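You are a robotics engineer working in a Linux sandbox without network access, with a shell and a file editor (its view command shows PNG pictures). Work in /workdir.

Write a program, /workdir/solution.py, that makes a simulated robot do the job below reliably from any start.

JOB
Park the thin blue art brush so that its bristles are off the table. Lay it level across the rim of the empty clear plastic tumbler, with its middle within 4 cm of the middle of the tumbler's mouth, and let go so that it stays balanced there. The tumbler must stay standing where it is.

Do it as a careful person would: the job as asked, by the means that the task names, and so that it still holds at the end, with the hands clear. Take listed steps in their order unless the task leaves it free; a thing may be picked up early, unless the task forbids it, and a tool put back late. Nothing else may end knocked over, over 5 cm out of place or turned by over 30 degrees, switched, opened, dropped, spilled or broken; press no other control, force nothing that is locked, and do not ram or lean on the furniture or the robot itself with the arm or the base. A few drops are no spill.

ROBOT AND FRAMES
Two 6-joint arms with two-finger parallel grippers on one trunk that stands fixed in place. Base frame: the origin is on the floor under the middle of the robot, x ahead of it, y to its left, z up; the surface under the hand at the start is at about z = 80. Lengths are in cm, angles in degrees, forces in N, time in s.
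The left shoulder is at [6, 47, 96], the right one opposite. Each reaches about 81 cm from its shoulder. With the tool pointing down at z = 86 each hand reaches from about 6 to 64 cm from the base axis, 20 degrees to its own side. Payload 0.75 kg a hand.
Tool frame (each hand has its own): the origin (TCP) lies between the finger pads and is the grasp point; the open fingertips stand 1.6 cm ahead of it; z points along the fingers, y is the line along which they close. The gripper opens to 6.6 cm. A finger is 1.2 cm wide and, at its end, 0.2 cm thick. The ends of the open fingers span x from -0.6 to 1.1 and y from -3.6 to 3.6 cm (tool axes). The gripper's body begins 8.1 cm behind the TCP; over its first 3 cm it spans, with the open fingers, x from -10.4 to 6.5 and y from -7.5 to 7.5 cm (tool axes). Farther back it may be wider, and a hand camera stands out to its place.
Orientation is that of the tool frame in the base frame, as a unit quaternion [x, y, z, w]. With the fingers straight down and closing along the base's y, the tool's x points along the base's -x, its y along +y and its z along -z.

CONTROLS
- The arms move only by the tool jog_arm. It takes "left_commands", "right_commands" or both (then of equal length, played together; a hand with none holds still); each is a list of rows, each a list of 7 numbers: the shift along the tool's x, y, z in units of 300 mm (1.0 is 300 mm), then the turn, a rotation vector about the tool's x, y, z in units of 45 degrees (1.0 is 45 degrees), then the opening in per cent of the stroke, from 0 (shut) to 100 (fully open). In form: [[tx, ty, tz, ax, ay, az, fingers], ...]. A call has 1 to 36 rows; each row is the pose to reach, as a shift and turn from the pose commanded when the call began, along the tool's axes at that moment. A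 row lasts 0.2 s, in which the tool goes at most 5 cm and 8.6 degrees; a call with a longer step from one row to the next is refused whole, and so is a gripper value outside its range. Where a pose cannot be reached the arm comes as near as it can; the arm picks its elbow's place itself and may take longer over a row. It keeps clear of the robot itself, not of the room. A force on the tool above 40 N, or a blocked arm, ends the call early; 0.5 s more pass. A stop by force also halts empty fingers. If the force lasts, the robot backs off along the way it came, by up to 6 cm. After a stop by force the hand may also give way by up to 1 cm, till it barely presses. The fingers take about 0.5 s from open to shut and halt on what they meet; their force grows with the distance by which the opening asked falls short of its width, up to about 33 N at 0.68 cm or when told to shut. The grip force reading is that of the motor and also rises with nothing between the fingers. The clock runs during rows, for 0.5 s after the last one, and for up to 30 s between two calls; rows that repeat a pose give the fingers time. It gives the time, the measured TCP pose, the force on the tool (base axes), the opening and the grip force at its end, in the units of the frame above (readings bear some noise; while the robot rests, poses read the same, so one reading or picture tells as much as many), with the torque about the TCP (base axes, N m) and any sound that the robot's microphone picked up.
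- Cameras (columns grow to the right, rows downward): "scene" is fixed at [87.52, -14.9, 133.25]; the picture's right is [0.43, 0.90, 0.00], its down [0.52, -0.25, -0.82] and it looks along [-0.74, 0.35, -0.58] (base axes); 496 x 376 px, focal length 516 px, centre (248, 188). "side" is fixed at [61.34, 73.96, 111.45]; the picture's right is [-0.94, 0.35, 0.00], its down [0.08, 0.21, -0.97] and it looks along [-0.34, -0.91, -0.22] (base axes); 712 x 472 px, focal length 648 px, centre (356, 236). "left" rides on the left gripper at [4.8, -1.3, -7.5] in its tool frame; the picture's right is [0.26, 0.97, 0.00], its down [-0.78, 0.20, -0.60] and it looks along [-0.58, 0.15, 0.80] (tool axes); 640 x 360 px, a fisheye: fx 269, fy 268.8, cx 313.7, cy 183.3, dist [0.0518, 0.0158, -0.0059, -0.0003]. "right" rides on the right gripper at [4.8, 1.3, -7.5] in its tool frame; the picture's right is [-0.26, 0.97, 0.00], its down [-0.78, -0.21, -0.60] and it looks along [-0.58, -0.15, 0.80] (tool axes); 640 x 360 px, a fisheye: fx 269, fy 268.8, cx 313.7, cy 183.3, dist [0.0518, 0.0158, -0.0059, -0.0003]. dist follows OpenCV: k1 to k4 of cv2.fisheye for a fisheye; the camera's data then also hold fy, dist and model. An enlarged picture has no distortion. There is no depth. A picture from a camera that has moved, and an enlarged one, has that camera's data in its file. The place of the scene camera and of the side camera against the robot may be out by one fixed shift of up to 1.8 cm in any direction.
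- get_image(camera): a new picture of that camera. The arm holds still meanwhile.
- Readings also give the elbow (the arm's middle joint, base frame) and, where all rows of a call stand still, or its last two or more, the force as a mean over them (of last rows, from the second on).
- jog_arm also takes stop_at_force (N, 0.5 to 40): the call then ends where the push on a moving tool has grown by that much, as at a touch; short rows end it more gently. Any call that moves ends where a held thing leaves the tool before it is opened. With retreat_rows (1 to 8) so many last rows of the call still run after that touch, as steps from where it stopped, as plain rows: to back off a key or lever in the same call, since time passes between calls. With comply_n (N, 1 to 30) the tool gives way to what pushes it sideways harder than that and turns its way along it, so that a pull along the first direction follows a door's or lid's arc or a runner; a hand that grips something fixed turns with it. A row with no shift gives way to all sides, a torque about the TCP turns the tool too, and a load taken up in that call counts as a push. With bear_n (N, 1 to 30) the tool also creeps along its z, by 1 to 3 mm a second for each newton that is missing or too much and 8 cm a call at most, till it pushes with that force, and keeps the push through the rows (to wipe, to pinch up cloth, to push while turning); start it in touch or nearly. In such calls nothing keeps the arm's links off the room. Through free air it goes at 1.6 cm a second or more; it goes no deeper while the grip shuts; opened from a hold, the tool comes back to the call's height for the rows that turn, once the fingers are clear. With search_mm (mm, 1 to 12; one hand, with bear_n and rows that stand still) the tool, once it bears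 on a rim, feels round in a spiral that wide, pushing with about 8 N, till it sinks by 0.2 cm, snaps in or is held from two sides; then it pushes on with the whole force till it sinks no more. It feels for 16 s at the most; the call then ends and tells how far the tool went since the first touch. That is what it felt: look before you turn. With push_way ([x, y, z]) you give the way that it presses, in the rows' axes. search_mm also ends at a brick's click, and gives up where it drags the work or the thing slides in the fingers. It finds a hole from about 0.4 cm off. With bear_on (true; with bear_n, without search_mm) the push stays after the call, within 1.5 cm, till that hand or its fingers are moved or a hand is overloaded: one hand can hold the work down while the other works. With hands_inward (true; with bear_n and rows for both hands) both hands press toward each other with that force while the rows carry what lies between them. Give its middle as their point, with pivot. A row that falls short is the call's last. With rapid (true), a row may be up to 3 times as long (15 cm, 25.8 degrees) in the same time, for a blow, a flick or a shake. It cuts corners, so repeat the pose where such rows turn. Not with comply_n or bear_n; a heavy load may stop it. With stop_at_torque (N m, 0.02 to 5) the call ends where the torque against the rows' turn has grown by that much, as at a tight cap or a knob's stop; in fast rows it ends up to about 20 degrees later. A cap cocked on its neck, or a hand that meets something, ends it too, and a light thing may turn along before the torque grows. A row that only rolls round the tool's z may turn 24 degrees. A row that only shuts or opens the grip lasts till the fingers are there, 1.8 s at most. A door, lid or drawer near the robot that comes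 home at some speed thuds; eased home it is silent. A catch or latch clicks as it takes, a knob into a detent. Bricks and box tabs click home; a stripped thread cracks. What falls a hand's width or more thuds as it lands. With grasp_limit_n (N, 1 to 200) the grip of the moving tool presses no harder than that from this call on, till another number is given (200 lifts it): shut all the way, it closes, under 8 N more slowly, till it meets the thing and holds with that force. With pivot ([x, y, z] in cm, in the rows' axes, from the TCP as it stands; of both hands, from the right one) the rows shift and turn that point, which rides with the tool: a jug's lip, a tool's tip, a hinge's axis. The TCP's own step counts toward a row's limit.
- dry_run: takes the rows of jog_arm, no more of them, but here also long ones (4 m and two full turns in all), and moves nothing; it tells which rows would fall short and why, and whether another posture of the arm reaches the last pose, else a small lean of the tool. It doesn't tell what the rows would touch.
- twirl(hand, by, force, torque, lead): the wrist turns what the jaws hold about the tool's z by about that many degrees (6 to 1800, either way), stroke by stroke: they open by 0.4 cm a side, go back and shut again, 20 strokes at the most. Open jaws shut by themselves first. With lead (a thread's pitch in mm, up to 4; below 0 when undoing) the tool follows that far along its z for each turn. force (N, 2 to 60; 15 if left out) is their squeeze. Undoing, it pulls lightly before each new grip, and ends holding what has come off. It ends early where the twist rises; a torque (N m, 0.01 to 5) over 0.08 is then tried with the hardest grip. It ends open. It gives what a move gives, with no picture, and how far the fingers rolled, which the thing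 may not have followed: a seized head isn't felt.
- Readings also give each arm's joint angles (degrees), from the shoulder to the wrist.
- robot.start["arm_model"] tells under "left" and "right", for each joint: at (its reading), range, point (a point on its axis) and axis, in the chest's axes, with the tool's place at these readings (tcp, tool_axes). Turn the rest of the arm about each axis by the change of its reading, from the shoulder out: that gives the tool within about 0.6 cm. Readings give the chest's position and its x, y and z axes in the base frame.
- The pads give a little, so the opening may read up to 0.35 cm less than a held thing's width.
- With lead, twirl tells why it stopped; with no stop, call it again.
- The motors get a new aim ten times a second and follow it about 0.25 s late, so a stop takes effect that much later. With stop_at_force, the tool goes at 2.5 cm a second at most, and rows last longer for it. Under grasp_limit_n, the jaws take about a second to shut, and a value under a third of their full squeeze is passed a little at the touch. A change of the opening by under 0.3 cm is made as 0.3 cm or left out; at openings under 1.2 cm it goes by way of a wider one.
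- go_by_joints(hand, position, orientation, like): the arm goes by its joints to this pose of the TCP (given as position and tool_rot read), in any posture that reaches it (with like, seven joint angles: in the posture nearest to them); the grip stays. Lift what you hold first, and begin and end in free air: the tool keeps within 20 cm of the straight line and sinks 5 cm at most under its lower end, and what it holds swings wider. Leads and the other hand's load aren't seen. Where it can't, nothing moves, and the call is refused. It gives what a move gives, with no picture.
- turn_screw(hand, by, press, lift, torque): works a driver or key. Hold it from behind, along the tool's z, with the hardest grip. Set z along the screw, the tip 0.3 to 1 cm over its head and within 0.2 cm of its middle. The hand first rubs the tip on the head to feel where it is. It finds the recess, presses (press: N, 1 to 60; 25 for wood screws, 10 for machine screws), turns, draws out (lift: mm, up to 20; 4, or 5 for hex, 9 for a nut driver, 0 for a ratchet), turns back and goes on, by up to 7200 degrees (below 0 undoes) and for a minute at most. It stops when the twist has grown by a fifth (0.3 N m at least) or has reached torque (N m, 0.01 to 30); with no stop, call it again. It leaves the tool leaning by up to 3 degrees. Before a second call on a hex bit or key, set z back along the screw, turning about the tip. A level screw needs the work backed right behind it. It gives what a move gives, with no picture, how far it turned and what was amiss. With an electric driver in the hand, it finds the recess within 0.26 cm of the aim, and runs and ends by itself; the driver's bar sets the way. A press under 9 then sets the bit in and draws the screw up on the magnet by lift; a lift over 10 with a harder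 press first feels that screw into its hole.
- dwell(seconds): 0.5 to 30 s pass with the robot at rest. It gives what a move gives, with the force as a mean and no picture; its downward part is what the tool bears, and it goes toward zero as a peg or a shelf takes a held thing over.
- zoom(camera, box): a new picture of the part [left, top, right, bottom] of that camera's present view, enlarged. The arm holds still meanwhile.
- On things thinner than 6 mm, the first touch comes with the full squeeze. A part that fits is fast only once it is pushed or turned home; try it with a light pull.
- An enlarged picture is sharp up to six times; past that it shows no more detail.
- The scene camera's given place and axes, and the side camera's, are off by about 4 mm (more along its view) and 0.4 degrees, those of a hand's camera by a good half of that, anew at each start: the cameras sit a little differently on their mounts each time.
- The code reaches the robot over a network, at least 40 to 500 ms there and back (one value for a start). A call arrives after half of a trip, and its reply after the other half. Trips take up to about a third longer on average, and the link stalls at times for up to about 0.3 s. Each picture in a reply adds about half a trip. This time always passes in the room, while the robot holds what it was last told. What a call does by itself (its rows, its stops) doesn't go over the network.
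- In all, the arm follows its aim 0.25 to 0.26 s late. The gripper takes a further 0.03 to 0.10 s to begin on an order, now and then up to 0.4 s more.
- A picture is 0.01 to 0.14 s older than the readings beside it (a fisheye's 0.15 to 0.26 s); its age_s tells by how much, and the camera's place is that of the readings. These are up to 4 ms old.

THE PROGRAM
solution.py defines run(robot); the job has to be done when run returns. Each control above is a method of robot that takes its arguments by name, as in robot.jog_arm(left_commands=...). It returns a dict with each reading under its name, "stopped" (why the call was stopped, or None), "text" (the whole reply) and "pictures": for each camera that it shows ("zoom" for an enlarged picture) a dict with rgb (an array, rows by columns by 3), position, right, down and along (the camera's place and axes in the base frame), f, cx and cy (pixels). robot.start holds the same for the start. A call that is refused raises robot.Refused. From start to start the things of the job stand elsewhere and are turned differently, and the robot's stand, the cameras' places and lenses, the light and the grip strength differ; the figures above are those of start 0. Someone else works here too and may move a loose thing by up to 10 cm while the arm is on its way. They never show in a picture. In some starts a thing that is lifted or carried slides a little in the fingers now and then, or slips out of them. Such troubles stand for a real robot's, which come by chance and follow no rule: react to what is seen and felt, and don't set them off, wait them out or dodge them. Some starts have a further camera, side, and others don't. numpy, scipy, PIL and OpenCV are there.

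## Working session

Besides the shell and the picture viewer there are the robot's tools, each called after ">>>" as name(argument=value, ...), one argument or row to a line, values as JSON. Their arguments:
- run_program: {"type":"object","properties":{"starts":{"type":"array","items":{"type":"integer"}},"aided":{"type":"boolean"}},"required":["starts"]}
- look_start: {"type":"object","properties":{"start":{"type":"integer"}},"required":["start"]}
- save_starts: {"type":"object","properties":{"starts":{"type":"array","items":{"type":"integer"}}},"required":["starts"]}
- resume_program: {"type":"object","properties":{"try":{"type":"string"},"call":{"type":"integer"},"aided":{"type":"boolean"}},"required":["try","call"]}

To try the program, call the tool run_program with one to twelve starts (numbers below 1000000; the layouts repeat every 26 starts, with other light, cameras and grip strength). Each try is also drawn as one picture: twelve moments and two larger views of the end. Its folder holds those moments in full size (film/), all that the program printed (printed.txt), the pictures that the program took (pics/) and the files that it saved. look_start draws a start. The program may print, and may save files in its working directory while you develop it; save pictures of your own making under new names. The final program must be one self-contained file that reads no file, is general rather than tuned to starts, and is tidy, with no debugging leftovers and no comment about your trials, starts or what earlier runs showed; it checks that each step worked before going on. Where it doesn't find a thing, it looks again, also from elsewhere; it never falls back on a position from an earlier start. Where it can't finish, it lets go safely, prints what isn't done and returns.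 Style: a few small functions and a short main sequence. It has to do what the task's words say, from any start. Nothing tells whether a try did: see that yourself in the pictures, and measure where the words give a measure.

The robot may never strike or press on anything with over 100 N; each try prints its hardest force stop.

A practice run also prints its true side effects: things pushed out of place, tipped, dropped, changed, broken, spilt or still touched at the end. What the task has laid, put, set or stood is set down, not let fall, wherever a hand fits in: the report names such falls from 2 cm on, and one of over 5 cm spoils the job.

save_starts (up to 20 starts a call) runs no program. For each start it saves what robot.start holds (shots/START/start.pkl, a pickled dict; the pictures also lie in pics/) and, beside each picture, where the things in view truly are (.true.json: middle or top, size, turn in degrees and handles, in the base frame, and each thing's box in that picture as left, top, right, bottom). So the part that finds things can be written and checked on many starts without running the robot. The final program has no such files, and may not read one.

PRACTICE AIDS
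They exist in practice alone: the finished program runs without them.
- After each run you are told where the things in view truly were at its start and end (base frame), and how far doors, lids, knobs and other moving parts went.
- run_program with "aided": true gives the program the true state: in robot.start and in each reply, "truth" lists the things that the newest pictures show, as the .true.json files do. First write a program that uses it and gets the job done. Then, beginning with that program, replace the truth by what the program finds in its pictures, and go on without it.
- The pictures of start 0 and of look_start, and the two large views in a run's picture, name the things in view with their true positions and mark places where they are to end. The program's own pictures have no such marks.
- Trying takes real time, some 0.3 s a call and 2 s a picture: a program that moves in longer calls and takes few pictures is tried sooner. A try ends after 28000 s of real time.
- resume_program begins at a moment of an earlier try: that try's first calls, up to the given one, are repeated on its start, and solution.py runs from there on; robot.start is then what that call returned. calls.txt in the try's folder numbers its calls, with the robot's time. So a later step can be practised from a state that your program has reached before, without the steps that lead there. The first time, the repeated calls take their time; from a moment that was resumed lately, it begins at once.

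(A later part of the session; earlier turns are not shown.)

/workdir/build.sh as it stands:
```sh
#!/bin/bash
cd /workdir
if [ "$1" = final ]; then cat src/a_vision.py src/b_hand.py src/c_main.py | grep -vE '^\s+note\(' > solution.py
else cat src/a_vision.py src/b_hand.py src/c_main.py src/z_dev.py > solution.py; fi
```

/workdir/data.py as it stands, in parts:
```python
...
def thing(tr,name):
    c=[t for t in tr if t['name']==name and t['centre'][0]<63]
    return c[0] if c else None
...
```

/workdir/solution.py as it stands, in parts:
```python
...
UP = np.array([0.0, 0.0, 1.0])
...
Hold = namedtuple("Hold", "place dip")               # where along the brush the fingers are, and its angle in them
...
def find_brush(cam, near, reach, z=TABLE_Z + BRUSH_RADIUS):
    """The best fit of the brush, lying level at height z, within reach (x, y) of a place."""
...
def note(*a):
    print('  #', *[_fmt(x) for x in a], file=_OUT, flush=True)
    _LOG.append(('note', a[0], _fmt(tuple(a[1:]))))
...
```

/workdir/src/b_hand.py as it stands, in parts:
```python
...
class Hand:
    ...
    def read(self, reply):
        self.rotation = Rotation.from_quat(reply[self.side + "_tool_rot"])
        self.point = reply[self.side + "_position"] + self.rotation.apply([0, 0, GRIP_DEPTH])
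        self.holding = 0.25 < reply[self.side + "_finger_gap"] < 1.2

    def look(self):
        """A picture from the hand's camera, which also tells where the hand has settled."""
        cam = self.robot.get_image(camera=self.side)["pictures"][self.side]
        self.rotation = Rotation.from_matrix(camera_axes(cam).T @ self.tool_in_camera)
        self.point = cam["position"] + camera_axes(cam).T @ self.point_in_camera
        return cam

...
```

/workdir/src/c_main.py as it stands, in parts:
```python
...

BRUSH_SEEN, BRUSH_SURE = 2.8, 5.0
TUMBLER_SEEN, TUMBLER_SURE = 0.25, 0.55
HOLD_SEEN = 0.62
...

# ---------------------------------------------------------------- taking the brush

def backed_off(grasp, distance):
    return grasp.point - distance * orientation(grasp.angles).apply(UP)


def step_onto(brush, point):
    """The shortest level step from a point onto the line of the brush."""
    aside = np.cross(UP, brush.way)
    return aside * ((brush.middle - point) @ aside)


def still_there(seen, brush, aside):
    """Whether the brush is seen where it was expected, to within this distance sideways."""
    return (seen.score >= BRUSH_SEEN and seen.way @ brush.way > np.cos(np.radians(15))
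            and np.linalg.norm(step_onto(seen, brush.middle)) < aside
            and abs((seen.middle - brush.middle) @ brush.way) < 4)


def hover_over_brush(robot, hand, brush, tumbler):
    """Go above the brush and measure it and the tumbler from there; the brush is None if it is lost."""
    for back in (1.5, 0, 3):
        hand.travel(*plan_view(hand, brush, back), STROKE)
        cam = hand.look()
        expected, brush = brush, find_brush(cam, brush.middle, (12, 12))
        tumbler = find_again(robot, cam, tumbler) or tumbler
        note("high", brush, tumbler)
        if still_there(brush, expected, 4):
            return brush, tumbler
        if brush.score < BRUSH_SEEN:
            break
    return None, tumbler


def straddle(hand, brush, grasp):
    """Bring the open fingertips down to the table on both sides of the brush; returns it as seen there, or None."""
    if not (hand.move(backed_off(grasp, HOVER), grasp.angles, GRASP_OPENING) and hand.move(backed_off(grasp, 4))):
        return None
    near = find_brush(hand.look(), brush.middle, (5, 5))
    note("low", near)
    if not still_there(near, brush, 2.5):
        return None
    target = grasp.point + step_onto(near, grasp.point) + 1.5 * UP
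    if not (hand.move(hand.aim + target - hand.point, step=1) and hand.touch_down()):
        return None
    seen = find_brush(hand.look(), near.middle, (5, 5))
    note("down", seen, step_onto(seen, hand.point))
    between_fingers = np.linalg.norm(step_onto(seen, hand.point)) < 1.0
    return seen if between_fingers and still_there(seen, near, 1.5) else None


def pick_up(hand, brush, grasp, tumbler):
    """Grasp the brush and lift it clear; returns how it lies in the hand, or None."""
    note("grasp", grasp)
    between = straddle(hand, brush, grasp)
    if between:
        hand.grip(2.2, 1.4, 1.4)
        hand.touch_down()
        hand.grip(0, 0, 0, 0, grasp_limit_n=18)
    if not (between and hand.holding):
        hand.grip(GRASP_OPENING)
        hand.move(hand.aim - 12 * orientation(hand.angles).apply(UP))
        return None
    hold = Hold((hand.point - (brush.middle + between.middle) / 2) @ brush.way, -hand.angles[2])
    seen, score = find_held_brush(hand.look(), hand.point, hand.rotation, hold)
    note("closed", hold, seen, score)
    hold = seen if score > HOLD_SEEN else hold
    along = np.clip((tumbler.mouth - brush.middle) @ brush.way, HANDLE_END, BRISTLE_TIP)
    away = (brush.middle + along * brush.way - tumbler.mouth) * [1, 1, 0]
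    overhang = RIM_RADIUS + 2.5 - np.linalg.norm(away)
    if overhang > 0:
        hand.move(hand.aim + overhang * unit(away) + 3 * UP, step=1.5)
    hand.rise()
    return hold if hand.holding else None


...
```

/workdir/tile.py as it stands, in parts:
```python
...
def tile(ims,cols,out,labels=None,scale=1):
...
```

>>> run_program(
  starts=[40,41,42,43,44,45],
  aided=true,
)

```text
start 40: the program ran to its end; ended at 141 s after 63 calls; force stops 0; side effects: none; picture: runs/013_start40/film.png
truly, at the start (base frame, cm): art brush middle [32.2, 10.2, 80.5], turned -144.0 degrees; plastic tumbler middle [38.8, -4.3, 83.6], turned 143.0 degrees; pink-tipped cup-p stirring stick middle [69.0, 22.8, 85.6], turned 132.0 degrees; paint cup middle [67.8, 24.0, 83.7], turned -90.0 degrees; orange-tipped cup-g stirring stick middle [68.4, 12.2, 85.6], turned 99.0 degrees; yellow-tipped cup-p stirring stick middle [69.4, 29.9, 85.4], turned 36.0 degrees; paint cup middle [68.1, 13.9, 83.7], turned -90.0 degrees; orange-tipped cup-l stirring stick middle [66.6, -7.9, 85.4], turned -9.0 degrees; pink-tipped cup-g stirring stick middle [65.8, -1.1, 85.4], turned -12.0 degrees; paint cup middle [70.6, 30.8, 83.7], turned -90.0 degrees; paint cup middle [67.1, 5.3, 83.7], turned -90.0 degrees; paint cup middle [68.1, -8.1, 83.7], turned -90.0 degrees; paint cup middle [69.7, 38.0, 83.7], turned -90.0 degrees; paint cup middle [68.2, -15.0, 83.7], turned -90.0 degrees; paint cup middle [67.3, -1.4, 83.7], turned -90.0 degrees; yellow-tipped cup-l stirring stick middle [69.4, -14.2, 85.4], turned -147.0 degrees
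truly, at the end (base frame, cm): art brush middle [38.5, -4.2, 87.7], turned -90.0 degrees; plastic tumbler middle [39.3, -4.7, 83.6], turned 144.0 degrees
Done

start 41: the program ran to its end; ended at 177 s after 73 calls; force stops 0; side effects: none; picture: runs/013_start41/film.png
truly, at the start (base frame, cm): art brush middle [33.5, -7.2, 80.5], turned -98.0 degrees; plastic tumbler middle [46.7, 5.2, 83.6], turned -73.0 degrees; pink-tipped cup-g stirring stick middle [65.8, -1.1, 85.4], turned -12.0 degrees; paint cup middle [67.1, 5.3, 83.7], turned -90.0 degrees; orange-tipped cup-g stirring stick middle [68.4, 12.2, 85.6], turned 99.0 degrees; paint cup middle [68.1, 13.9, 83.7], turned -90.0 degrees; paint cup middle [67.3, -1.4, 83.7], turned -90.0 degrees; pink-tipped cup-p stirring stick middle [69.0, 22.8, 85.6], turned 132.0 degrees; orange-tipped cup-l stirring stick middle [66.6, -7.9, 85.4], turned -9.0 degrees; paint cup middle [67.8, 24.0, 83.7], turned -90.0 degrees; paint cup middle [68.1, -8.1, 83.7], turned -90.0 degrees; yellow-tipped cup-p stirring stick middle [69.4, 29.9, 85.4], turned 36.0 degrees; pink-tipped cup-l stirring stick middle [68.2, -22.5, 85.6], turned -93.0 degrees; paint cup middle [70.6, 30.8, 83.7], turned -90.0 degrees
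truly, at the end (base frame, cm): art brush middle [47.4, 5.2, 87.7], turned -140.0 degrees; plastic tumbler middle [47.3, 5.4, 83.6], turned -71.0 degrees
Done

start 42: the program ran to its end; ended at 139 s after 66 calls; force stops 0; side effects: none; picture: runs/013_start42/film.png
truly, at the start (base frame, cm): art brush middle [36.5, 1.9, 80.5], turned 90.0 degrees; plastic tumbler middle [44.3, -6.5, 83.6], turned -11.0 degrees; pink-tipped cup-g stirring stick middle [65.8, -1.1, 85.4], turned -12.0 degrees; orange-tipped cup-g stirring stick middle [68.4, 12.2, 85.6], turned 99.0 degrees; paint cup middle [67.1, 5.3, 83.7], turned -90.0 degrees; paint cup middle [68.1, 13.9, 83.7], turned -90.0 degrees; paint cup middle [67.3, -1.4, 83.7], turned -90.0 degrees; pink-tipped cup-p stirring stick middle [69.0, 22.8, 85.6], turned 132.0 degrees; paint cup middle [67.8, 24.0, 83.7], turned -90.0 degrees; orange-tipped cup-l stirring stick middle [66.6, -7.9, 85.4], turned -9.0 degrees; pink-tipped cup-l stirring stick middle [68.2, -22.5, 85.6], turned -93.0 degrees; paint cup middle [68.2, -15.0, 83.7], turned -90.0 degrees; yellow-tipped cup-p stirring stick middle [69.4, 29.9, 85.4], turned 36.0 degrees; yellow-tipped cup-l stirring stick middle [69.4, -14.2, 85.4], turned -147.0 degrees; paint cup middle [68.1, -8.1, 83.7], turned -90.0 degrees; paint cup middle [68.1, -24.2, 83.7], turned -90.0 degrees
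truly, at the end (base frame, cm): art brush middle [44.9, -8.5, 87.7], turned 91.0 degrees; plastic tumbler middle [45.3, -6.7, 83.6], turned -15.0 degrees
Done

start 43: the program ran to its end; ended at 220 s after 95 calls; force stops 0; side effects: none; picture: runs/013_start43/film.png
truly, at the start (base frame, cm): art brush middle [42.4, 5.5, 80.5], turned 174.0 degrees; plastic tumbler middle [45.6, -10.7, 83.6], turned -175.0 degrees; orange-tipped cup-l stirring stick middle [66.6, -12.9, 85.4], turned -9.0 degrees; pink-tipped cup-l stirring stick middle [68.2, -27.5, 85.6], turned -93.0 degrees; paint cup middle [68.2, -20.0, 83.7], turned -90.0 degrees; yellow-tipped cup-l stirring stick middle [69.4, -19.2, 85.4], turned -147.0 degrees; pink-tipped cup-g stirring stick middle [65.8, -6.1, 85.4], turned -12.0 degrees; paint cup middle [68.1, -29.2, 83.7], turned -90.0 degrees; paint cup middle [68.1, -13.1, 83.7], turned -90.0 degrees; orange-tipped cup-a stirring stick middle [67.5, -36.1, 85.6], turned -108.0 degrees; orange-tipped cup-g stirring stick middle [68.4, 7.2, 85.6], turned 99.0 degrees; paint cup middle [67.3, -6.4, 83.7], turned -90.0 degrees; paint cup middle [67.0, -37.7, 83.7], turned -90.0 degrees; paint cup middle [68.1, 8.9, 83.7], turned -90.0 degrees; pink-tipped cup-p stirring stick middle [69.0, 17.8, 85.6], turned 132.0 degrees; paint cup middle [67.8, 19.0, 83.7], turned -90.0 degrees
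truly, at the end (base frame, cm): art brush middle [47.4, -9.8, 87.7], turned 131.0 degrees; plastic tumbler middle [46.4, -9.2, 83.6], turned -174.0 degrees
Done

start 44: the program ran to its end; ended at 162 s after 76 calls; force stops 0; side effects: none; picture: runs/013_start44/film.png
truly, at the start (base frame, cm): art brush middle [37.4, -1.3, 80.5], turned 74.0 degrees; plastic tumbler middle [49.0, -3.2, 83.6], turned 81.0 degrees; pink-tipped cup-g stirring stick middle [65.8, -1.1, 85.4], turned -12.0 degrees; paint cup middle [67.1, 5.3, 83.7], turned -90.0 degrees; orange-tipped cup-g stirring stick middle [68.4, 12.2, 85.6], turned 99.0 degrees; paint cup middle [68.1, 13.9, 83.7], turned -90.0 degrees; paint cup middle [67.3, -1.4, 83.7], turned -90.0 degrees; orange-tipped cup-l stirring stick middle [66.6, -7.9, 85.4], turned -9.0 degrees; pink-tipped cup-p stirring stick middle [69.0, 22.8, 85.6], turned 132.0 degrees; paint cup middle [67.8, 24.0, 83.7], turned -90.0 degrees; paint cup middle [68.1, -8.1, 83.7], turned -90.0 degrees; pink-tipped cup-l stirring stick middle [68.2, -22.5, 85.6], turned -93.0 degrees; paint cup middle [68.2, -15.0, 83.7], turned -90.0 degrees; yellow-tipped cup-l stirring stick middle [69.4, -14.2, 85.4], turned -147.0 degrees; yellow-tipped cup-p stirring stick middle [69.4, 29.9, 85.4], turned 36.0 degrees; paint cup middle [68.1, -24.2, 83.7], turned -90.0 degrees
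truly, at the end (base frame, cm): art brush middle [50.1, -4.5, 87.7], turned 108.0 degrees; plastic tumbler middle [49.2, -3.5, 83.6], turned 82.0 degrees
Done

start 45: the program ran to its end; ended at 223 s after 87 calls; force stops 0; side effects: art brush lies in tumbler empty, not on its rim; picture: runs/013_start45/film.png
truly, at the start (base frame, cm): art brush middle [44.4, -12.9, 80.5], turned 19.0 degrees; plastic tumbler middle [44.3, 7.6, 83.6], turned 92.0 degrees; orange-tipped cup-g stirring stick middle [68.4, 12.3, 85.6], turned 99.0 degrees; pink-tipped cup-g stirring stick middle [65.8, -1.1, 85.4], turned -12.0 degrees; paint cup middle [67.1, 5.3, 83.7], turned -90.0 degrees; paint cup middle [68.1, 13.9, 83.7], turned -90.0 degrees; pink-tipped cup-p stirring stick middle [69.0, 22.8, 85.6], turned 132.0 degrees; paint cup middle [67.8, 24.1, 83.7], turned -90.0 degrees; paint cup middle [67.3, -1.4, 83.7], turned -90.0 degrees; orange-tipped cup-l stirring stick middle [66.6, -7.9, 85.4], turned -9.0 degrees; yellow-tipped cup-p stirring stick middle [69.4, 29.9, 85.4], turned 36.0 degrees
truly, at the end (base frame, cm): art brush middle [43.3, 10.9, 80.4], turned -94.0 degrees; plastic tumbler middle [46.5, 7.4, 83.6], turned 86.0 degrees
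Not done
```

```bash
cd /workdir && cat > t_after.py <<'E'
import glob,sys,re
for d in sorted(glob.glob(f'runs/{sys.argv[1]}_start*')):
    print('==',d); on=False; last=''
    for l in open(d+'/out.txt'):
        if sys.argv[2] in l: on=True
        if not on: continue
        if 'img' in l:
            m=re.search(r'art (\[.*?\]) y(\S+).*pla (\[.*?\])',l); last=' '.join(m.groups()) if m else '?'
        elif re.search(r'# (placed|high|grasp|low|down|closed|carry|opened)',l): print(l.rstrip()[:112],'|',last if re.search('high|down|opened',l) else '')
E
python3 t_after.py 013 placed
```

```text
== runs/013_start40
  # placed 3.70 0.50 | 
  # high ([34.42 -3.66 80.45] [-0.03 -1.00 -0.00] 6.40) ([38.39 -5.06 87.50] [0.04 0.06 1.00] 0.86) | [35.7, -1.8, 80.5] -94.0 [39.1, -4.4, 83.6]
  # grasp ([34.51 -0.17 80.45] [-86.50 -10.00 -25.00] 1.12 18.02) | 
  # low ([36.11 -6.00 80.45] [0.03 -1.00 -0.00] 9.61) | 
  # down ([35.98 -7.00 80.45] [-0.00 -1.00 -0.00] 8.07) [-0.24 0.00 -0.00] | [35.7, -1.8, 80.5] -94.0 [39.2, -4.7, 83.6]
  # closed (-4.99 25.00) (-4.99 31.12) 0.20 | 
  # carry [-88.12 0.00 -25.00] (-4.99 25.00) | 
  # opened 12 | [38.5, -4.2, 87.7] -91.0 [39.3, -4.8, 83.6]
== runs/013_start41
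  # placed 5.50 0.50 | 
  # high ([41.45 5.64 80.45] [0.03 -1.00 -0.00] 6.58) ([47.14 5.34 87.24] [-0.03 -0.04 1.00] 0.86) | [40.8, 5.0, 80.5] -88.0 [46.7, 5.2, 83.6]
  # grasp ([41.52 3.14 80.45] [-93.50 30.00 25.00] 0.81 19.64) | 
  # low ([41.95 3.89 80.45] [-0.00 -1.00 -0.00] 7.97) | 
  # down ([42.21 3.77 80.45] [0.03 -1.00 -0.00] 7.58) [0.01 0.00 -0.00] | [41.4, 5.1, 80.5] -87.0 [47.3, 5.4, 83.6]
  # closed (1.64 -25.00) (1.08 -20.12) 0.70 | 
  # carry [-140.35 7.50 25.00] (1.08 -20.12) | 
  # opened 12 | [47.4, 5.2, 87.7] -140.0 [47.3, 5.4, 83.6]
== runs/013_start42
  # placed 4.50 1.00 | 
  # high ([41.04 -6.83 80.45] [0.00 1.00 0.00] 8.76) ([44.39 -7.05 88.01] [-0.02 0.03 1.00] 0.87) | [41.2, -6.0, 80.5] 87.0 [44.8, -6.5, 83.6]
  # grasp ([41.04 -2.33 80.45] [95.00 10.00 25.00] 1.08 18.24) | 
  # low ([40.68 -6.45 80.45] [0.03 1.00 0.00] 3.32) | 
  # down ([40.44 -6.07 80.45] [0.03 1.00 0.00] 3.34) [-0.61 0.02 0.00] | [41.2, -6.0, 80.5] 87.0 [44.8, -6.5, 83.6]
  # closed (3.46 -25.00) (3.82 -25.00) 0.28 | 
  # carry [95.38 -15.00 25.00] (3.46 -25.00) | 
  # opened 12 | [44.9, -8.5, 87.7] 91.0 [45.3, -6.7, 83.6]
== runs/013_start43
  # placed 4.50 0.50 | 
  # high ([41.36 -11.75 80.45] [-0.18 0.98 0.00] 6.90) ([46.36 -9.41 87.24] [0.01 0.01 1.00] 0.78) | [41.5, -11.4, 80.5] 98.0 [46.5, -9.3, 83.6]
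  # grasp ([42.00 -15.19 80.45] [95.50 -5.00 -25.00] 1.13 17.35) | 
  # low ([40.65 -10.47 80.45] [-0.16 0.99 0.00] 6.03) | 
  # down ([39.79 -11.80 80.45] [0.21 -0.98 -0.00] 2.88) [-1.09 -0.23 0.00] | [39.1, -5.3, 80.5] 100.0 [46.5, -9.3, 83.6]
  # high ([39.04 -5.65 80.45] [-0.21 0.98 0.00] 7.28) ([46.83 -9.04 87.16] [0.01 0.01 1.00] 0.88) | [39.1, -5.3, 80.5] 100.0 [46.5, -9.3, 83.6]
  # grasp ([38.73 -4.19 80.45] [102.00 -5.00 15.00] 1.64 2.39) | 
  # low ([39.11 -6.02 80.45] [-0.18 0.98 0.00] 5.91) | 
  # down ([39.12 -5.38 80.45] [-0.18 0.98 0.00] 5.51) [0.08 0.01 -0.00] | [39.1, -5.3, 80.5] 100.0 [46.5, -9.3, 83.6]
  # closed (1.49 -15.00) (1.36 -15.00) 0.63 | 
  # carry [132.92 -1.50 15.00] (1.36 -15.00) | 
  # opened 12 | [47.4, -9.8, 87.7] 131.0 [46.4, -9.2, 83.6]
== runs/013_start44
  # placed 5.50 0.00 | 
  # high ([45.20 -5.02 80.45] [-0.26 0.97 0.00] 9.00) ([49.54 -3.64 87.18] [-0.04 -0.04 1.00] 0.81) | [44.7, -5.1, 80.5] 110.0 [49.0, -3.2, 83.6]
  # grasp ([44.04 -0.67 80.45] [115.00 10.00 25.00] 0.99 20.88) | 
  # low ([44.42 -5.48 80.45] [-0.26 0.97 0.00] 3.09) | 
  # down ([44.30 -5.52 80.45] [-0.26 0.97 0.00] 2.59) [-0.45 -0.12 0.00] | [44.7, -5.1, 80.5] 110.0 [49.0, -3.2, 83.6]
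  # high ([45.25 -5.21 80.45] [-0.26 0.97 0.00] 8.26) ([49.58 -3.81 87.18] [-0.04 -0.04 1.00] 0.76) | [44.7, -5.1, 80.5] 110.0 [49.0, -3.2, 83.6]
  # grasp ([44.09 -0.86 80.45] [115.00 10.00 25.00] 0.96 21.05) | 
  # low ([44.41 -5.44 80.45] [-0.26 0.97 0.00] 3.21) | 
  # down ([44.41 -5.44 80.45] [-0.26 0.97 0.00] 3.08) [-0.31 -0.08 0.00] | [44.7, -5.1, 80.5] 110.0 [49.1, -3.5, 83.6]
  # closed (3.73 -25.00) (3.85 -25.88) 0.42 | 
  # carry [105.64 -18.00 25.00] (3.73 -25.00) | 
  # opened 12 | [50.1, -4.5, 87.7] 108.0 [49.2, -3.5, 83.6]
== runs/013_start45
  # placed 4.50 0.50 | 
  # high ([44.08 10.76 80.45] [-0.16 -0.99 -0.00] 5.56) ([46.79 6.71 87.20] [-0.04 -0.02 1.00] 0.88) | [43.3, 10.9, 80.4] -94.0 [46.5, 7.4, 83.6]
  # grasp ([44.32 12.25 80.45] [-94.00 -5.00 -25.00] 1.31 8.10) | 
  # low ([43.49 13.47 80.45] [0.10 0.99 0.00] 1.84) | 
  # high ([44.08 10.76 80.45] [-0.16 -0.99 -0.00] 5.48) ([46.79 6.66 87.14] [-0.04 -0.02 1.00] 0.86) | [43.3, 10.9, 80.4] -94.0 [46.5, 7.4, 83.6]
  # grasp ([44.31 12.25 80.45] [-94.00 -5.00 -25.00] 1.36 7.88) | 
  # low ([43.53 14.68 80.45] [-0.18 -0.98 -0.00] 1.70) | 
  # high ([44.08 10.76 80.45] [-0.16 -0.99 -0.00] 5.55) ([46.79 6.75 87.17] [-0.05 -0.02 1.00] 0.87) | [43.3, 10.9, 80.4] -94.0 [46.5, 7.4, 83.6]
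  # grasp ([44.32 12.25 80.45] [-94.00 -5.00 -25.00] 1.27 8.26) | 
  # low ([43.44 13.82 80.45] [0.08 1.00 0.00] 1.77) | 
```

```bash
cd /workdir && cat > t_pic.py <<'E'
import sys,pickle,cv2; from tile import tile
# usage: out  run:note:index ...
ims=[];lab=[]
for a in sys.argv[2:]:
    d,k,i=a.split(':'); L=pickle.load(open(f'runs/{d}/log.pkl','rb')); got=[]
    for n,kw,r in L:
        if n=='get_image' and kw['camera'] in('left','right'): im=r['pictures'][kw['camera']]['rgb']
        if n=='note' and kw==k: got.append(im)
    ims.append(cv2.cvtColor(got[int(i)],cv2.COLOR_RGB2BGR)); lab.append(a)
tile(ims,2,sys.argv[1],lab)
E
python3 t_pic.py v1.png 013_start45:low:-1 013_start44:low:-1 013_start40:closed:-1 013_start42:closed:-1 013_start44:lay:-1 013_start40:lay:-1
```

```text
(no output)
```

View /workdir/v1.png

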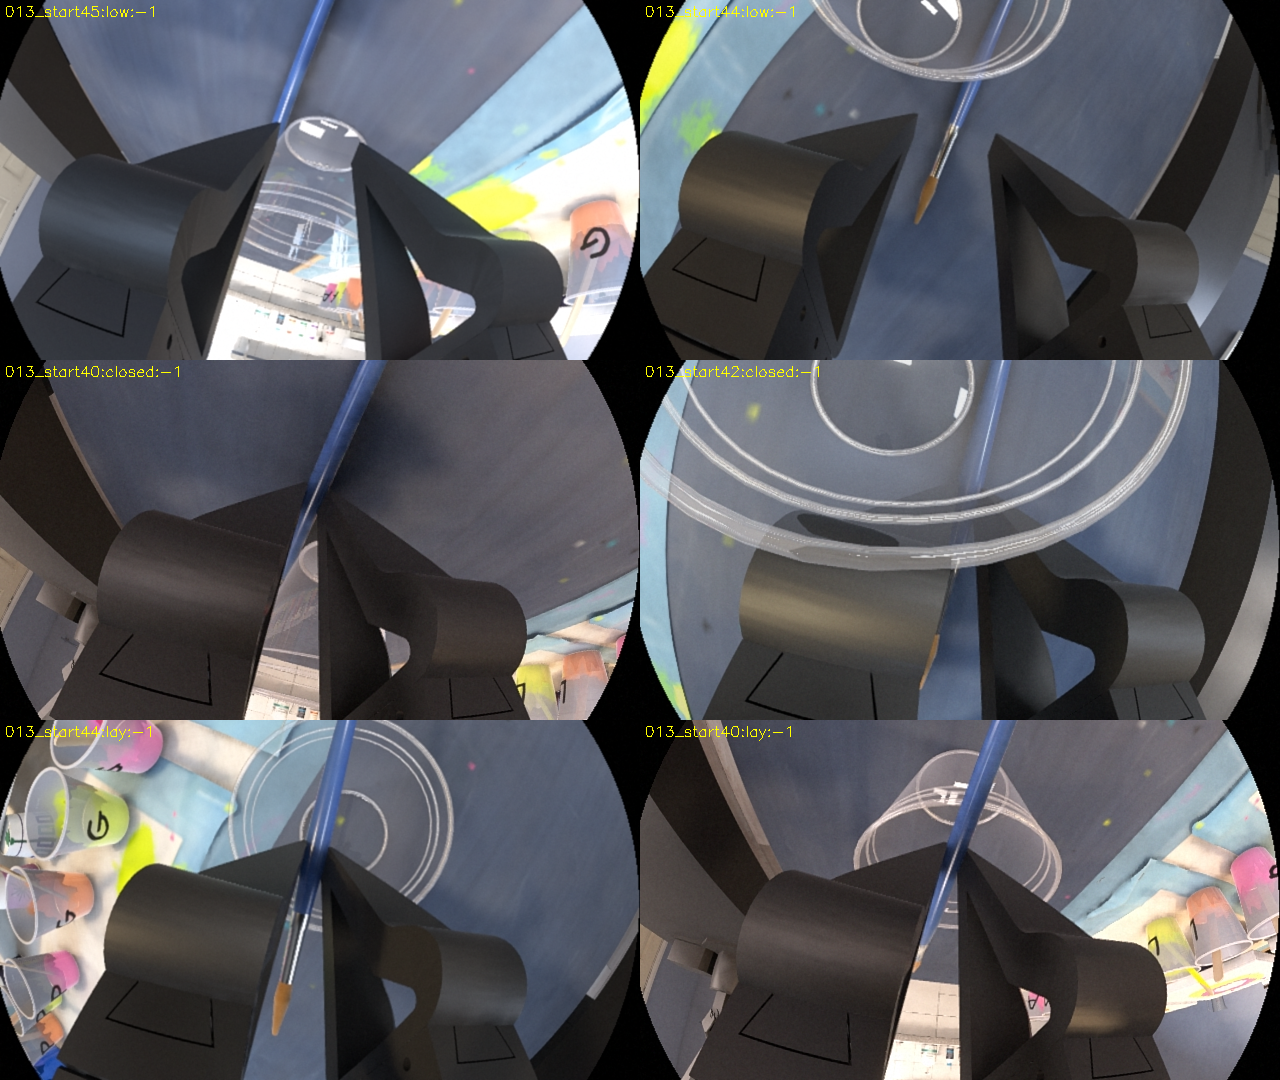

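```bash
cd /workdir && cat > t_moves.py <<'E'
import glob,pickle,numpy as np,sys; from data import *
for d in sorted(glob.glob('runs/00[79]_start*')+glob.glob('runs/01[0-3]_start*')):
    L=pickle.load(open(d+'/log.pkl','rb')); B=[]
    for n,k,r in L:
        if n=='jog_arm' and 'grasp_limit_n' in k: break
        if n in('get_image','start'):
            b=thing(r.get('truth',[]),'art brush')
            if b: B.append(b)
    if not B: continue
    w=np.radians(B[0]['yaw']); o=np.subtract(B[-1]['centre'],B[0]['centre'])[:2]
    if np.linalg.norm(o)>1: print(d[5:],'along %.1f lat %.1f yaw %.0f'%(o@[np.cos(w),np.sin(w)],o@[-np.sin(w),np.cos(w)],B[-1]['yaw']-B[0]['yaw']), 'end',B[-1]['centre'])
E
python3 t_moves.py
```

```text
007_start0 along 0.3 lat 7.9 yaw 18 end [41.3, 9.1, 80.4]
010_start10 along 3.8 lat 3.7 yaw 3 end [34.4, -8.1, 80.5]
010_start14 along -0.1 lat 9.1 yaw 23 end [37.6, 2.9, 80.5]
010_start22 along -0.0 lat -9.2 yaw -25 end [45.0, 14.2, 80.5]
010_start4 along -5.4 lat -4.3 yaw -4 end [38.0, 3.5, 80.5]
010_start5 along 5.5 lat 3.2 yaw 2 end [27.8, -2.6, 80.5]
011_start20 along -5.3 lat -0.2 yaw 0 end [38.1, -7.7, 80.5]
011_start21 along -5.5 lat 2.3 yaw 2 end [33.8, 6.8, 80.5]
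011_start26 along 8.9 lat 4.0 yaw 3 end [37.1, 0.7, 80.5]
011_start29 along 7.1 lat -6.3 yaw -7 end [42.0, -2.5, 80.5]
012_start44 along 7.2 lat -1.9 yaw -2 end [41.2, 5.1, 80.5]
013_start45 along -0.6 lat 6.0 yaw 12 end [41.9, -7.4, 80.4]
```

```bash
cd /workdir && python3 - <<'E'
def sub(path, a, b):
    s=open(path).read(); assert s.count(a)==1,(path,a,s.count(a)); open(path,'w').write(s.replace(a,b))
H='src/b_hand.py'; M='src/c_main.py'
s=open(M).read()
a=s.index('def still_there'); b=s.index('def hover_over_brush')
s=s[:a]+'''def in_line(seen, point, way, aside):
    """Whether the blue handle is seen to run this way, at most so far aside of the point."""
    return (seen.score >= HANDLE_SEEN and abs(seen.way @ way) > PARALLEL
            and np.linalg.norm(step_onto(seen, point)) < aside)


def still_there(seen, brush):
    """Whether two looks at the brush agree as well as the hand's camera allows."""
    return seen.way @ brush.way > PARALLEL and np.linalg.norm(seen.middle - brush.middle) < 4.5


'''+s[b:]
open(M,'w').write(s)
sub(M,'''        if still_there(brush, expected, 4):
            return brush, tumbler
        if brush.score < BRUSH_SEEN:
            break
''','''        if brush.score < BRUSH_SEEN:
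            break
        if still_there(brush, expected):
            return brush, tumbler
''')
sub(M,'''    near = find_brush(hand.look(), brush.middle, (5, 5))
    note("low", near)
    if not still_there(near, brush, 2.5):
        return None
    target = grasp.point + step_onto(near, grasp.point) + 1.5 * UP
''','''    seen = find_brush(hand.look(), brush.middle, (5, 5))
    note("low", seen)
    if not in_line(seen, grasp.point, brush.way, 2.5):
        return None
    target = grasp.point + step_onto(seen, grasp.point) + 1.5 * UP
''')
sub(M,'''    seen = find_brush(hand.look(), near.middle, (5, 5))
    note("down", seen, step_onto(seen, hand.point))
    between_fingers = np.linalg.norm(step_onto(seen, hand.point)) < 1.0
    return seen if between_fingers and still_there(seen, near, 1.5) else None
''','''    seen = find_brush(hand.look(), brush.middle, (6, 6))
    note("down", seen, step_onto(seen, hand.point))
    return seen if in_line(seen, hand.point, brush.way, 1.0) and still_there(seen, brush) else None
''')
sub(M,'''    hold = Hold((hand.point - (brush.middle + between.middle) / 2) @ brush.way, -hand.angles[2])
''','''    place = (hand.point - (brush.middle + between.middle) / 2) @ brush.way
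    hold = Hold(np.clip(place, -5, 5), -hand.angles[2])
''')
sub(M,'BRUSH_SEEN, BRUSH_SURE = 2.8, 5.0\n','HANDLE_SEEN, BRUSH_SEEN, BRUSH_SURE = 1.2, 2.8, 5.0\n')
sub(M,'''# ---------------------------------------------------------------- taking the brush

''','''# ---------------------------------------------------------------- taking the brush

PARALLEL = np.cos(np.radians(15))


''')
E
./build.sh && cat src/x_tight.py >> solution.py && python3 -c "import ast;ast.parse(open('solution.py').read())"
```

```text
(no output)
```

>>> run_program(
  starts=[45,46,47,48,49,50],
  aided=true,
)

```text
start 45: the program ran to its end; ended at 151 s after 74 calls; force stops 0; side effects: none; picture: runs/014_start45/film.png
truly, at the start (base frame, cm): art brush middle [44.4, -12.9, 80.5], turned 19.0 degrees; plastic tumbler middle [44.3, 7.6, 83.6], turned 92.0 degrees; orange-tipped cup-g stirring stick middle [68.4, 12.3, 85.6], turned 99.0 degrees; pink-tipped cup-g stirring stick middle [65.8, -1.1, 85.4], turned -12.0 degrees; paint cup middle [67.1, 5.3, 83.7], turned -90.0 degrees; paint cup middle [68.1, 13.9, 83.7], turned -90.0 degrees; pink-tipped cup-p stirring stick middle [69.0, 22.8, 85.6], turned 132.0 degrees; paint cup middle [67.8, 24.1, 83.7], turned -90.0 degrees; paint cup middle [67.3, -1.4, 83.7], turned -90.0 degrees; orange-tipped cup-l stirring stick middle [66.6, -7.9, 85.4], turned -9.0 degrees; yellow-tipped cup-p stirring stick middle [69.4, 29.9, 85.4], turned 36.0 degrees
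truly, at the end (base frame, cm): art brush middle [45.5, 10.2, 87.7], turned 86.0 degrees; plastic tumbler middle [44.9, 9.3, 83.6], turned 92.0 degrees
Done

start 46: the program ran to its end; ended at 154 s after 91 calls; force stops 0; side effects: none; picture: runs/014_start46/film.png
truly, at the start (base frame, cm): art brush middle [36.5, -2.6, 80.5], turned 105.0 degrees; plastic tumbler middle [46.0, -3.0, 83.6], turned 85.0 degrees; pink-tipped cup-g stirring stick middle [65.8, 8.9, 85.4], turned -12.0 degrees; orange-tipped cup-l stirring stick middle [66.6, 2.1, 85.4], turned -9.0 degrees; paint cup middle [67.3, 8.6, 83.7], turned -90.0 degrees; paint cup middle [67.1, 15.3, 83.7], turned -90.0 degrees; paint cup middle [68.1, 1.9, 83.7], turned -90.0 degrees; orange-tipped cup-g stirring stick middle [68.4, 22.2, 85.6], turned 99.0 degrees; paint cup middle [68.2, -5.0, 83.7], turned -90.0 degrees; paint cup middle [68.1, 23.9, 83.7], turned -90.0 degrees; yellow-tipped cup-l stirring stick middle [69.4, -4.2, 85.4], turned -147.0 degrees; pink-tipped cup-l stirring stick middle [68.2, -12.5, 85.6], turned -93.0 degrees; orange-tipped cup-a stirring stick middle [67.5, -21.1, 85.6], turned -108.0 degrees
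truly, at the end (base frame, cm): art brush middle [49.0, -1.2, 87.7], turned 107.0 degrees; plastic tumbler middle [49.5, -0.7, 83.6], turned 88.0 degrees
Done

start 47: the program ran to its end; ended at 137 s after 61 calls; force stops 0; side effects: none; picture: runs/014_start47/film.png
truly, at the start (base frame, cm): art brush middle [33.8, 0.8, 80.5], turned -67.0 degrees; plastic tumbler middle [45.2, 12.8, 83.6], turned -169.0 degrees; pink-tipped cup-g stirring stick middle [65.8, -1.1, 85.4], turned -12.0 degrees; orange-tipped cup-l stirring stick middle [66.6, -7.9, 85.4], turned -9.0 degrees; paint cup middle [67.3, -1.4, 83.7], turned -90.0 degrees; paint cup middle [68.1, -8.1, 83.7], turned -90.0 degrees; paint cup middle [67.1, 5.3, 83.7], turned -90.0 degrees; paint cup middle [68.2, -15.0, 83.7], turned -90.0 degrees; yellow-tipped cup-l stirring stick middle [69.4, -14.2, 85.4], turned -147.0 degrees; pink-tipped cup-l stirring stick middle [68.2, -22.5, 85.6], turned -93.0 degrees; orange-tipped cup-g stirring stick middle [68.4, 12.3, 85.6], turned 99.0 degrees; paint cup middle [68.1, -24.2, 83.7], turned -90.0 degrees; paint cup middle [68.1, 13.9, 83.7], turned -90.0 degrees; orange-tipped cup-a stirring stick middle [67.5, -31.1, 85.6], turned -108.0 degrees; paper cup middle [76.4, -4.1, 83.1], turned -75.0 degrees; paint cup middle [67.0, -32.7, 83.7], turned -90.0 degrees
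truly, at the end (base frame, cm): art brush middle [46.7, 12.1, 87.7], turned 94.0 degrees; plastic tumbler middle [46.8, 14.4, 83.6], turned -165.0 degrees
Done

start 48: the program ran to its end; ended at 125 s after 56 calls; force stops 0; side effects: tumbler empty tipped; art brush lies in tumbler empty, not on its rim; tumbler empty was pushed out of place; picture: runs/014_start48/film.png
truly, at the start (base frame, cm): art brush middle [36.7, 10.2, 80.5], turned 116.0 degrees; plastic tumbler middle [49.3, -2.1, 83.6], turned -1.0 degrees; pink-tipped cup-p stirring stick middle [69.0, 22.8, 85.6], turned 132.0 degrees; orange-tipped cup-g stirring stick middle [68.4, 12.3, 85.6], turned 99.0 degrees; paint cup middle [67.8, 24.1, 83.7], turned -90.0 degrees; orange-tipped cup-l stirring stick middle [66.6, -7.9, 85.4], turned -9.0 degrees; paint cup middle [68.1, 13.9, 83.7], turned -90.0 degrees; pink-tipped cup-g stirring stick middle [65.8, -1.1, 85.4], turned -12.0 degrees; yellow-tipped cup-p stirring stick middle [69.4, 29.9, 85.4], turned 36.0 degrees; paint cup middle [67.1, 5.3, 83.7], turned -90.0 degrees; paint cup middle [68.2, -15.0, 83.7], turned -90.0 degrees; pink-tipped cup-l stirring stick middle [68.2, -22.5, 85.6], turned -93.0 degrees; paint cup middle [68.1, -8.1, 83.7], turned -90.0 degrees; yellow-tipped cup-l stirring stick middle [69.4, -14.2, 85.4], turned -147.0 degrees; paint cup middle [67.3, -1.4, 83.7], turned -90.0 degrees; paint cup middle [68.1, -24.2, 83.7], turned -90.0 degrees
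truly, at the end (base frame, cm): art brush middle [44.7, -6.8, 80.5], turned -81.0 degrees; plastic tumbler middle [55.6, -3.7, 83.8], turned 42.0 degrees
not found

start 49: the program ran to its end; ended at 198 s after 95 calls; force stops 0; side effects: none; picture: runs/014_start49/film.png
truly, at the start (base frame, cm): art brush middle [32.3, 8.8, 80.5], turned 122.0 degrees; plastic tumbler middle [47.6, -0.4, 83.6], turned -16.0 degrees; orange-tipped cup-l stirring stick middle [66.6, -2.9, 85.4], turned -9.0 degrees; pink-tipped cup-g stirring stick middle [65.8, 3.9, 85.4], turned -12.0 degrees; paint cup middle [68.2, -10.0, 83.7], turned -90.0 degrees; paint cup middle [68.1, -3.1, 83.7], turned -90.0 degrees; yellow-tipped cup-l stirring stick middle [69.4, -9.2, 85.4], turned -147.0 degrees; pink-tipped cup-l stirring stick middle [68.2, -17.5, 85.6], turned -93.0 degrees; paint cup middle [67.3, 3.6, 83.7], turned -90.0 degrees; paint cup middle [68.1, -19.2, 83.7], turned -90.0 degrees; orange-tipped cup-a stirring stick middle [67.5, -26.1, 85.6], turned -108.0 degrees; paint cup middle [67.1, 10.3, 83.7], turned -90.0 degrees; paint cup middle [67.0, -27.7, 83.7], turned -90.0 degrees; orange-tipped cup-g stirring stick middle [68.4, 17.2, 85.6], turned 99.0 degrees; paint cup middle [68.1, 18.9, 83.7], turned -90.0 degrees; pink-tipped cup-p stirring stick middle [69.0, 27.8, 85.6], turned 132.0 degrees
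truly, at the end (base frame, cm): art brush middle [47.9, 0.4, 87.6], turned -109.0 degrees; plastic tumbler middle [47.9, -0.9, 83.6], turned -20.0 degrees
Done

start 50: the program ran to its end; ended at 136 s after 69 calls; force stops 0; side effects: none; picture: runs/014_start50/film.png
truly, at the start (base frame, cm): art brush middle [30.5, 7.0, 80.5], turned 76.0 degrees; plastic tumbler middle [44.5, 15.9, 83.6], turned 81.0 degrees; pink-tipped cup-p stirring stick middle [69.0, 27.8, 85.6], turned 132.0 degrees; paint cup middle [67.8, 29.1, 83.7], turned -90.0 degrees; yellow-tipped cup-p stirring stick middle [69.4, 34.9, 85.4], turned 36.0 degrees; paint cup middle [70.6, 35.8, 83.7], turned -90.0 degrees; orange-tipped cup-l stirring stick middle [66.6, -2.9, 85.4], turned -9.0 degrees; paint cup middle [68.1, 18.9, 83.7], turned -90.0 degrees; pink-tipped cup-g stirring stick middle [65.8, 3.9, 85.4], turned -12.0 degrees; paint cup middle [69.7, 43.0, 83.7], turned -90.0 degrees; orange-tipped cup-p stirring stick middle [71.0, 43.7, 85.4], turned -150.0 degrees; paint cup middle [68.1, -3.1, 83.7], turned -90.0 degrees; paint cup middle [67.3, 3.6, 83.7], turned -90.0 degrees; paint cup middle [68.2, -10.0, 83.7], turned -90.0 degrees; yellow-tipped cup-l stirring stick middle [69.4, -9.2, 85.4], turned -147.0 degrees; plastic tumbler middle [68.1, 51.0, 83.8], turned -90.0 degrees
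truly, at the end (base frame, cm): art brush middle [46.9, 16.1, 87.7], turned -107.0 degrees; plastic tumbler middle [46.2, 14.2, 83.6], turned 74.0 degrees
Done
```

```bash
cd /workdir && cat > t_tmove.py <<'E'
import glob,pickle,numpy as np,sys; from data import *
for d in sorted(glob.glob(f'runs/{sys.argv[1]}_start*')):
    L=pickle.load(open(d+'/log.pkl','rb')); T0=None; o=d[5:]; pend=''
    for n,k,r in L:
        if n in('get_image','start'):
            T=thing(r.get('truth',[]),'plastic tumbler')
            if T:
                if T0 is not None:
                    m=np.linalg.norm(np.subtract(T['centre'],T0))
                    if m>0.25: pend=f' **{m:.1f}**'
                T0=T['centre']
        if n=='note':
            if k=='placed': o+=' PLACED'
            if k in('high','low','down','closed','opened') or pend: o+=pend+' '+k; pend=''
    print(o)
E
python3 t_tmove.py 014; python3 t_tmove.py 013; python3 t_after.py 014 placed | grep -E "==|placed|high|grasp|closed" | cut -c1-175
```

```text
014_start45 high low down closed PLACED **0.6** survey high low **1.2** down closed opened
014_start46 high low down closed PLACED **2.3** survey high low down **1.9** closed opened
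014_start47 high low down closed PLACED **2.2** survey high low down closed opened
014_start48 high low down high low down closed PLACED **6.5** survey
014_start49 high low down closed PLACED **0.6** survey high low down closed **0.3** lay opened
014_start50 high low down closed PLACED **2.5** survey high low down closed opened
013_start40 high low down closed PLACED **0.3** survey high low **0.3** down closed opened
013_start41 high low down closed PLACED high low **0.6** down closed opened
013_start42 high low down closed PLACED **0.5** survey high low down **0.5** closed opened
013_start43 high low down closed PLACED **1.7** survey high low down high low down closed opened
013_start44 high low down closed PLACED high low down high low **0.3** down closed opened
013_start45 high low down high low down closed PLACED **2.2** survey high low high low high low
== runs/014_start45
  # placed 4.50 0.50 | 
  # high ([40.17 9.29 80.45] [0.00 1.00 0.00] 9.42) ([45.10 9.75 86.91] [-0.06 0.02 1.00] 0.89) | [39.7, 8.7, 80.5] 86.0 [44.7, 8.0, 83.6]
  # grasp ([40.17 5.79 80.45] [80.00 15.00 -25.00] 0.82 23.20) | 
  # closed (-2.20 25.00) (-2.20 25.00) 0.05 | 
== runs/014_start46
  # placed 3.70 0.00 | 
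  # high ([43.90 1.05 80.45] [-0.23 0.97 0.00] 7.17) ([48.23 -1.22 87.58] [-0.03 -0.03 1.00] 0.61) | [43.6, 0.6, 80.5] 103.0 [47.8, -1.5, 83.6]
  # grasp ([43.31 3.49 80.45] [108.50 0.00 25.00] 1.74 6.56) | 
  # closed (1.96 -25.00) (1.96 -27.12) 0.77 | 
== runs/014_start47
  # placed 3.70 0.00 | 
  # high ([42.58 14.78 80.45] [0.00 1.00 0.00] 5.01) ([46.96 14.61 87.29] [-0.03 -0.01 1.00] 0.80) | [42.3, 14.7, 80.5] 89.0 [46.7, 14.4, 83.6]
  # grasp ([42.58 19.28 80.45] [95.00 10.00 25.00] 0.97 19.01) | 
  # closed (4.39 -25.00) (4.32 -25.00) 0.66 | 
== runs/014_start48
  # placed 4.50 0.00 | 
== runs/014_start49
  # placed 3.70 0.50 | 
  # high ([43.77 2.01 80.45] [-0.36 -0.93 -0.00] 4.24) ([48.12 -0.47 87.50] [-0.04 -0.02 1.00] 0.83) | [43.3, 0.9, 80.5] -108.0 [47.9, -0.9, 83.6]
  # grasp ([42.15 -2.19 80.45] [-111.00 30.00 25.00] 1.07 27.58) | 
  # closed (3.94 -25.00) (3.87 -16.63) 0.88 | 
== runs/014_start50
  # placed 4.00 1.00 | 
  # high ([41.14 11.27 80.45] [-0.03 -1.00 -0.00] 7.87) ([46.06 12.53 86.64] [0.01 0.04 1.00] 0.89) | [41.5, 12.6, 80.5] -89.0 [46.2, 14.1, 83.6]
  # grasp ([41.05 7.78 80.45] [-96.50 5.00 25.00] 0.98 13.16) | 
  # closed (4.26 -25.00) (4.80 -22.87) 0.92 | 
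```

```bash
cd /workdir && sed -n '/placed/,/closed/p' runs/014_start46/out.txt | sed -n '/high/,$p' | cut -c1-150; sed -n '/placed/,/closed/p' runs/014_start45/out.txt | sed -n '/high/,$p' | cut -c1-150; python3 t_pic.py v1.png 014_start46:down:-1 014_start46:closed:-1 014_start45:low:-1 014_start45:down:-1
```

```text
  # high ([43.90 1.05 80.45] [-0.23 0.97 0.00] 7.17) ([48.23 -1.22 87.58] [-0.03 -0.03 1.00] 0.61)
  # grasp ([43.31 3.49 80.45] [108.50 0.00 25.00] 1.74 6.56)
l t75.8 n5 [41.04, 9.65, 94.05] gap 3.0 F[14.9, -14.4, 0.5] j7 143.2   
l t77.2 n4 [42.51, 5.96, 85.37] gap 3.0 F[-12.5, 13.6, 1.7] j7 141.4   
  img left art [43.6, 0.6, 80.5] y103.0 z[80.0, 81.0] pla [47.8, -1.5, 83.6] y89.0 z[80.0, 87.3]
  # low ([43.37 -0.08 80.45] [-0.21 0.98 0.00] 4.81)
l t84.4 n4 [42.36, 3.56, 83.33] gap 3.0 F[-11.8, 14.1, 2.4] j7 143.5   
l t86.2 n6 [42.61, 3.3, 81.81] gap 3.0 F[-3.5, 4.2, 5.0] j7 142.8 bear  
l t88.0 n6 [42.73, 3.15, 81.41] gap 2.98 F[-2.1, 2.9, 11.0] j7 142.2 bear  
l t89.7 n6 [42.74, 3.15, 81.41] gap 2.96 F[-3.7, 6.1, 10.6] j7 142.2 bear  
  img left art [43.6, 0.6, 80.5] y103.0 z[80.0, 81.0] pla [47.8, -1.5, 83.6] y89.0 z[80.0, 87.3]
  # down ([42.97 0.60 80.45] [-0.21 0.98 0.00] 4.82) [-0.44 -0.09 0.00]
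l t95.2 n3 [43.0, 3.26, 81.41] gap 1.41 F[-2.6, 6.8, 7.9] j7 142.1   
l t97.0 n6 [43.02, 3.25, 81.4] gap 1.41 F[-1.0, 5.8, 12.1] j7 142.1 bear  
l t98.7 n4 [43.19, 3.31, 81.42] gap 0.84 F[-10.9, 13.9, 9.6] j7 141.8   
  img left art [44.5, 0.9, 80.5] y109.0 z[79.9, 81.1] pla [49.5, -0.7, 83.6] y88.0 z[80.0, 87.3]
  # closed (1.96 -25.00) (1.96 -27.12) 0.77
  # high ([40.17 9.29 80.45] [0.00 1.00 0.00] 9.42) ([45.10 9.75 86.91] [-0.06 0.02 1.00] 0.89)
  # grasp ([40.17 5.79 80.45] [80.00 15.00 -25.00] 0.82 23.20)
r t91.9 n6 [42.69, -1.56, 94.52] gap 2.92 F[10.6, 11.9, 2.1] j7 -38.9   
r t93.3 n4 [40.92, 3.04, 85.75] gap 2.92 F[-14.8, -16.9, 1.8] j7 -39.4   
  img right art [39.7, 8.7, 80.5] y86.0 z[80.0, 81.0] pla [44.7, 8.0, 83.6] y95.0 z[80.0, 87.3]
  # low ([39.63 7.93 80.45] [0.03 1.00 0.00] 2.72)
r t100.4 n4 [39.9, 5.53, 82.92] gap 2.92 F[-15.2, -18.3, 2.4] j7 -37.2   
r t102.2 n6 [40.11, 5.76, 81.83] gap 2.88 F[3.0, 1.6, 8.5] j7 -38.0 bear  
r t104.0 n6 [40.14, 5.75, 81.81] gap 2.83 F[5.5, 2.1, 9.9] j7 -38.0 bear  
  img right art [39.7, 8.7, 80.5] y86.0 z[80.0, 81.0] pla [44.8, 9.2, 83.6] y92.0 z[80.0, 87.3]
  # down ([39.50 7.69 80.45] [0.03 1.00 0.00] 2.49) [-0.43 0.01 0.00]
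r t111.1 n3 [40.21, 5.69, 81.58] gap 1.34 F[-10.2, -15.3, 6.2] j7 -38.2   
r t112.9 n6 [40.25, 5.69, 81.56] gap 1.28 F[4.1, 1.5, 10.6] j7 -38.1 bear  
r t114.5 n4 [40.31, 5.75, 81.5] gap 0.63 F[-8.0, -11.6, 7.0] j7 -39.1   
  img right art [40.2, 8.7, 80.5] y86.0 z[79.9, 81.1] pla [44.8, 9.2, 83.6] y92.0 z[80.0, 87.3]
  # closed (-2.20 25.00) (-2.20 25.00) 0.05
```

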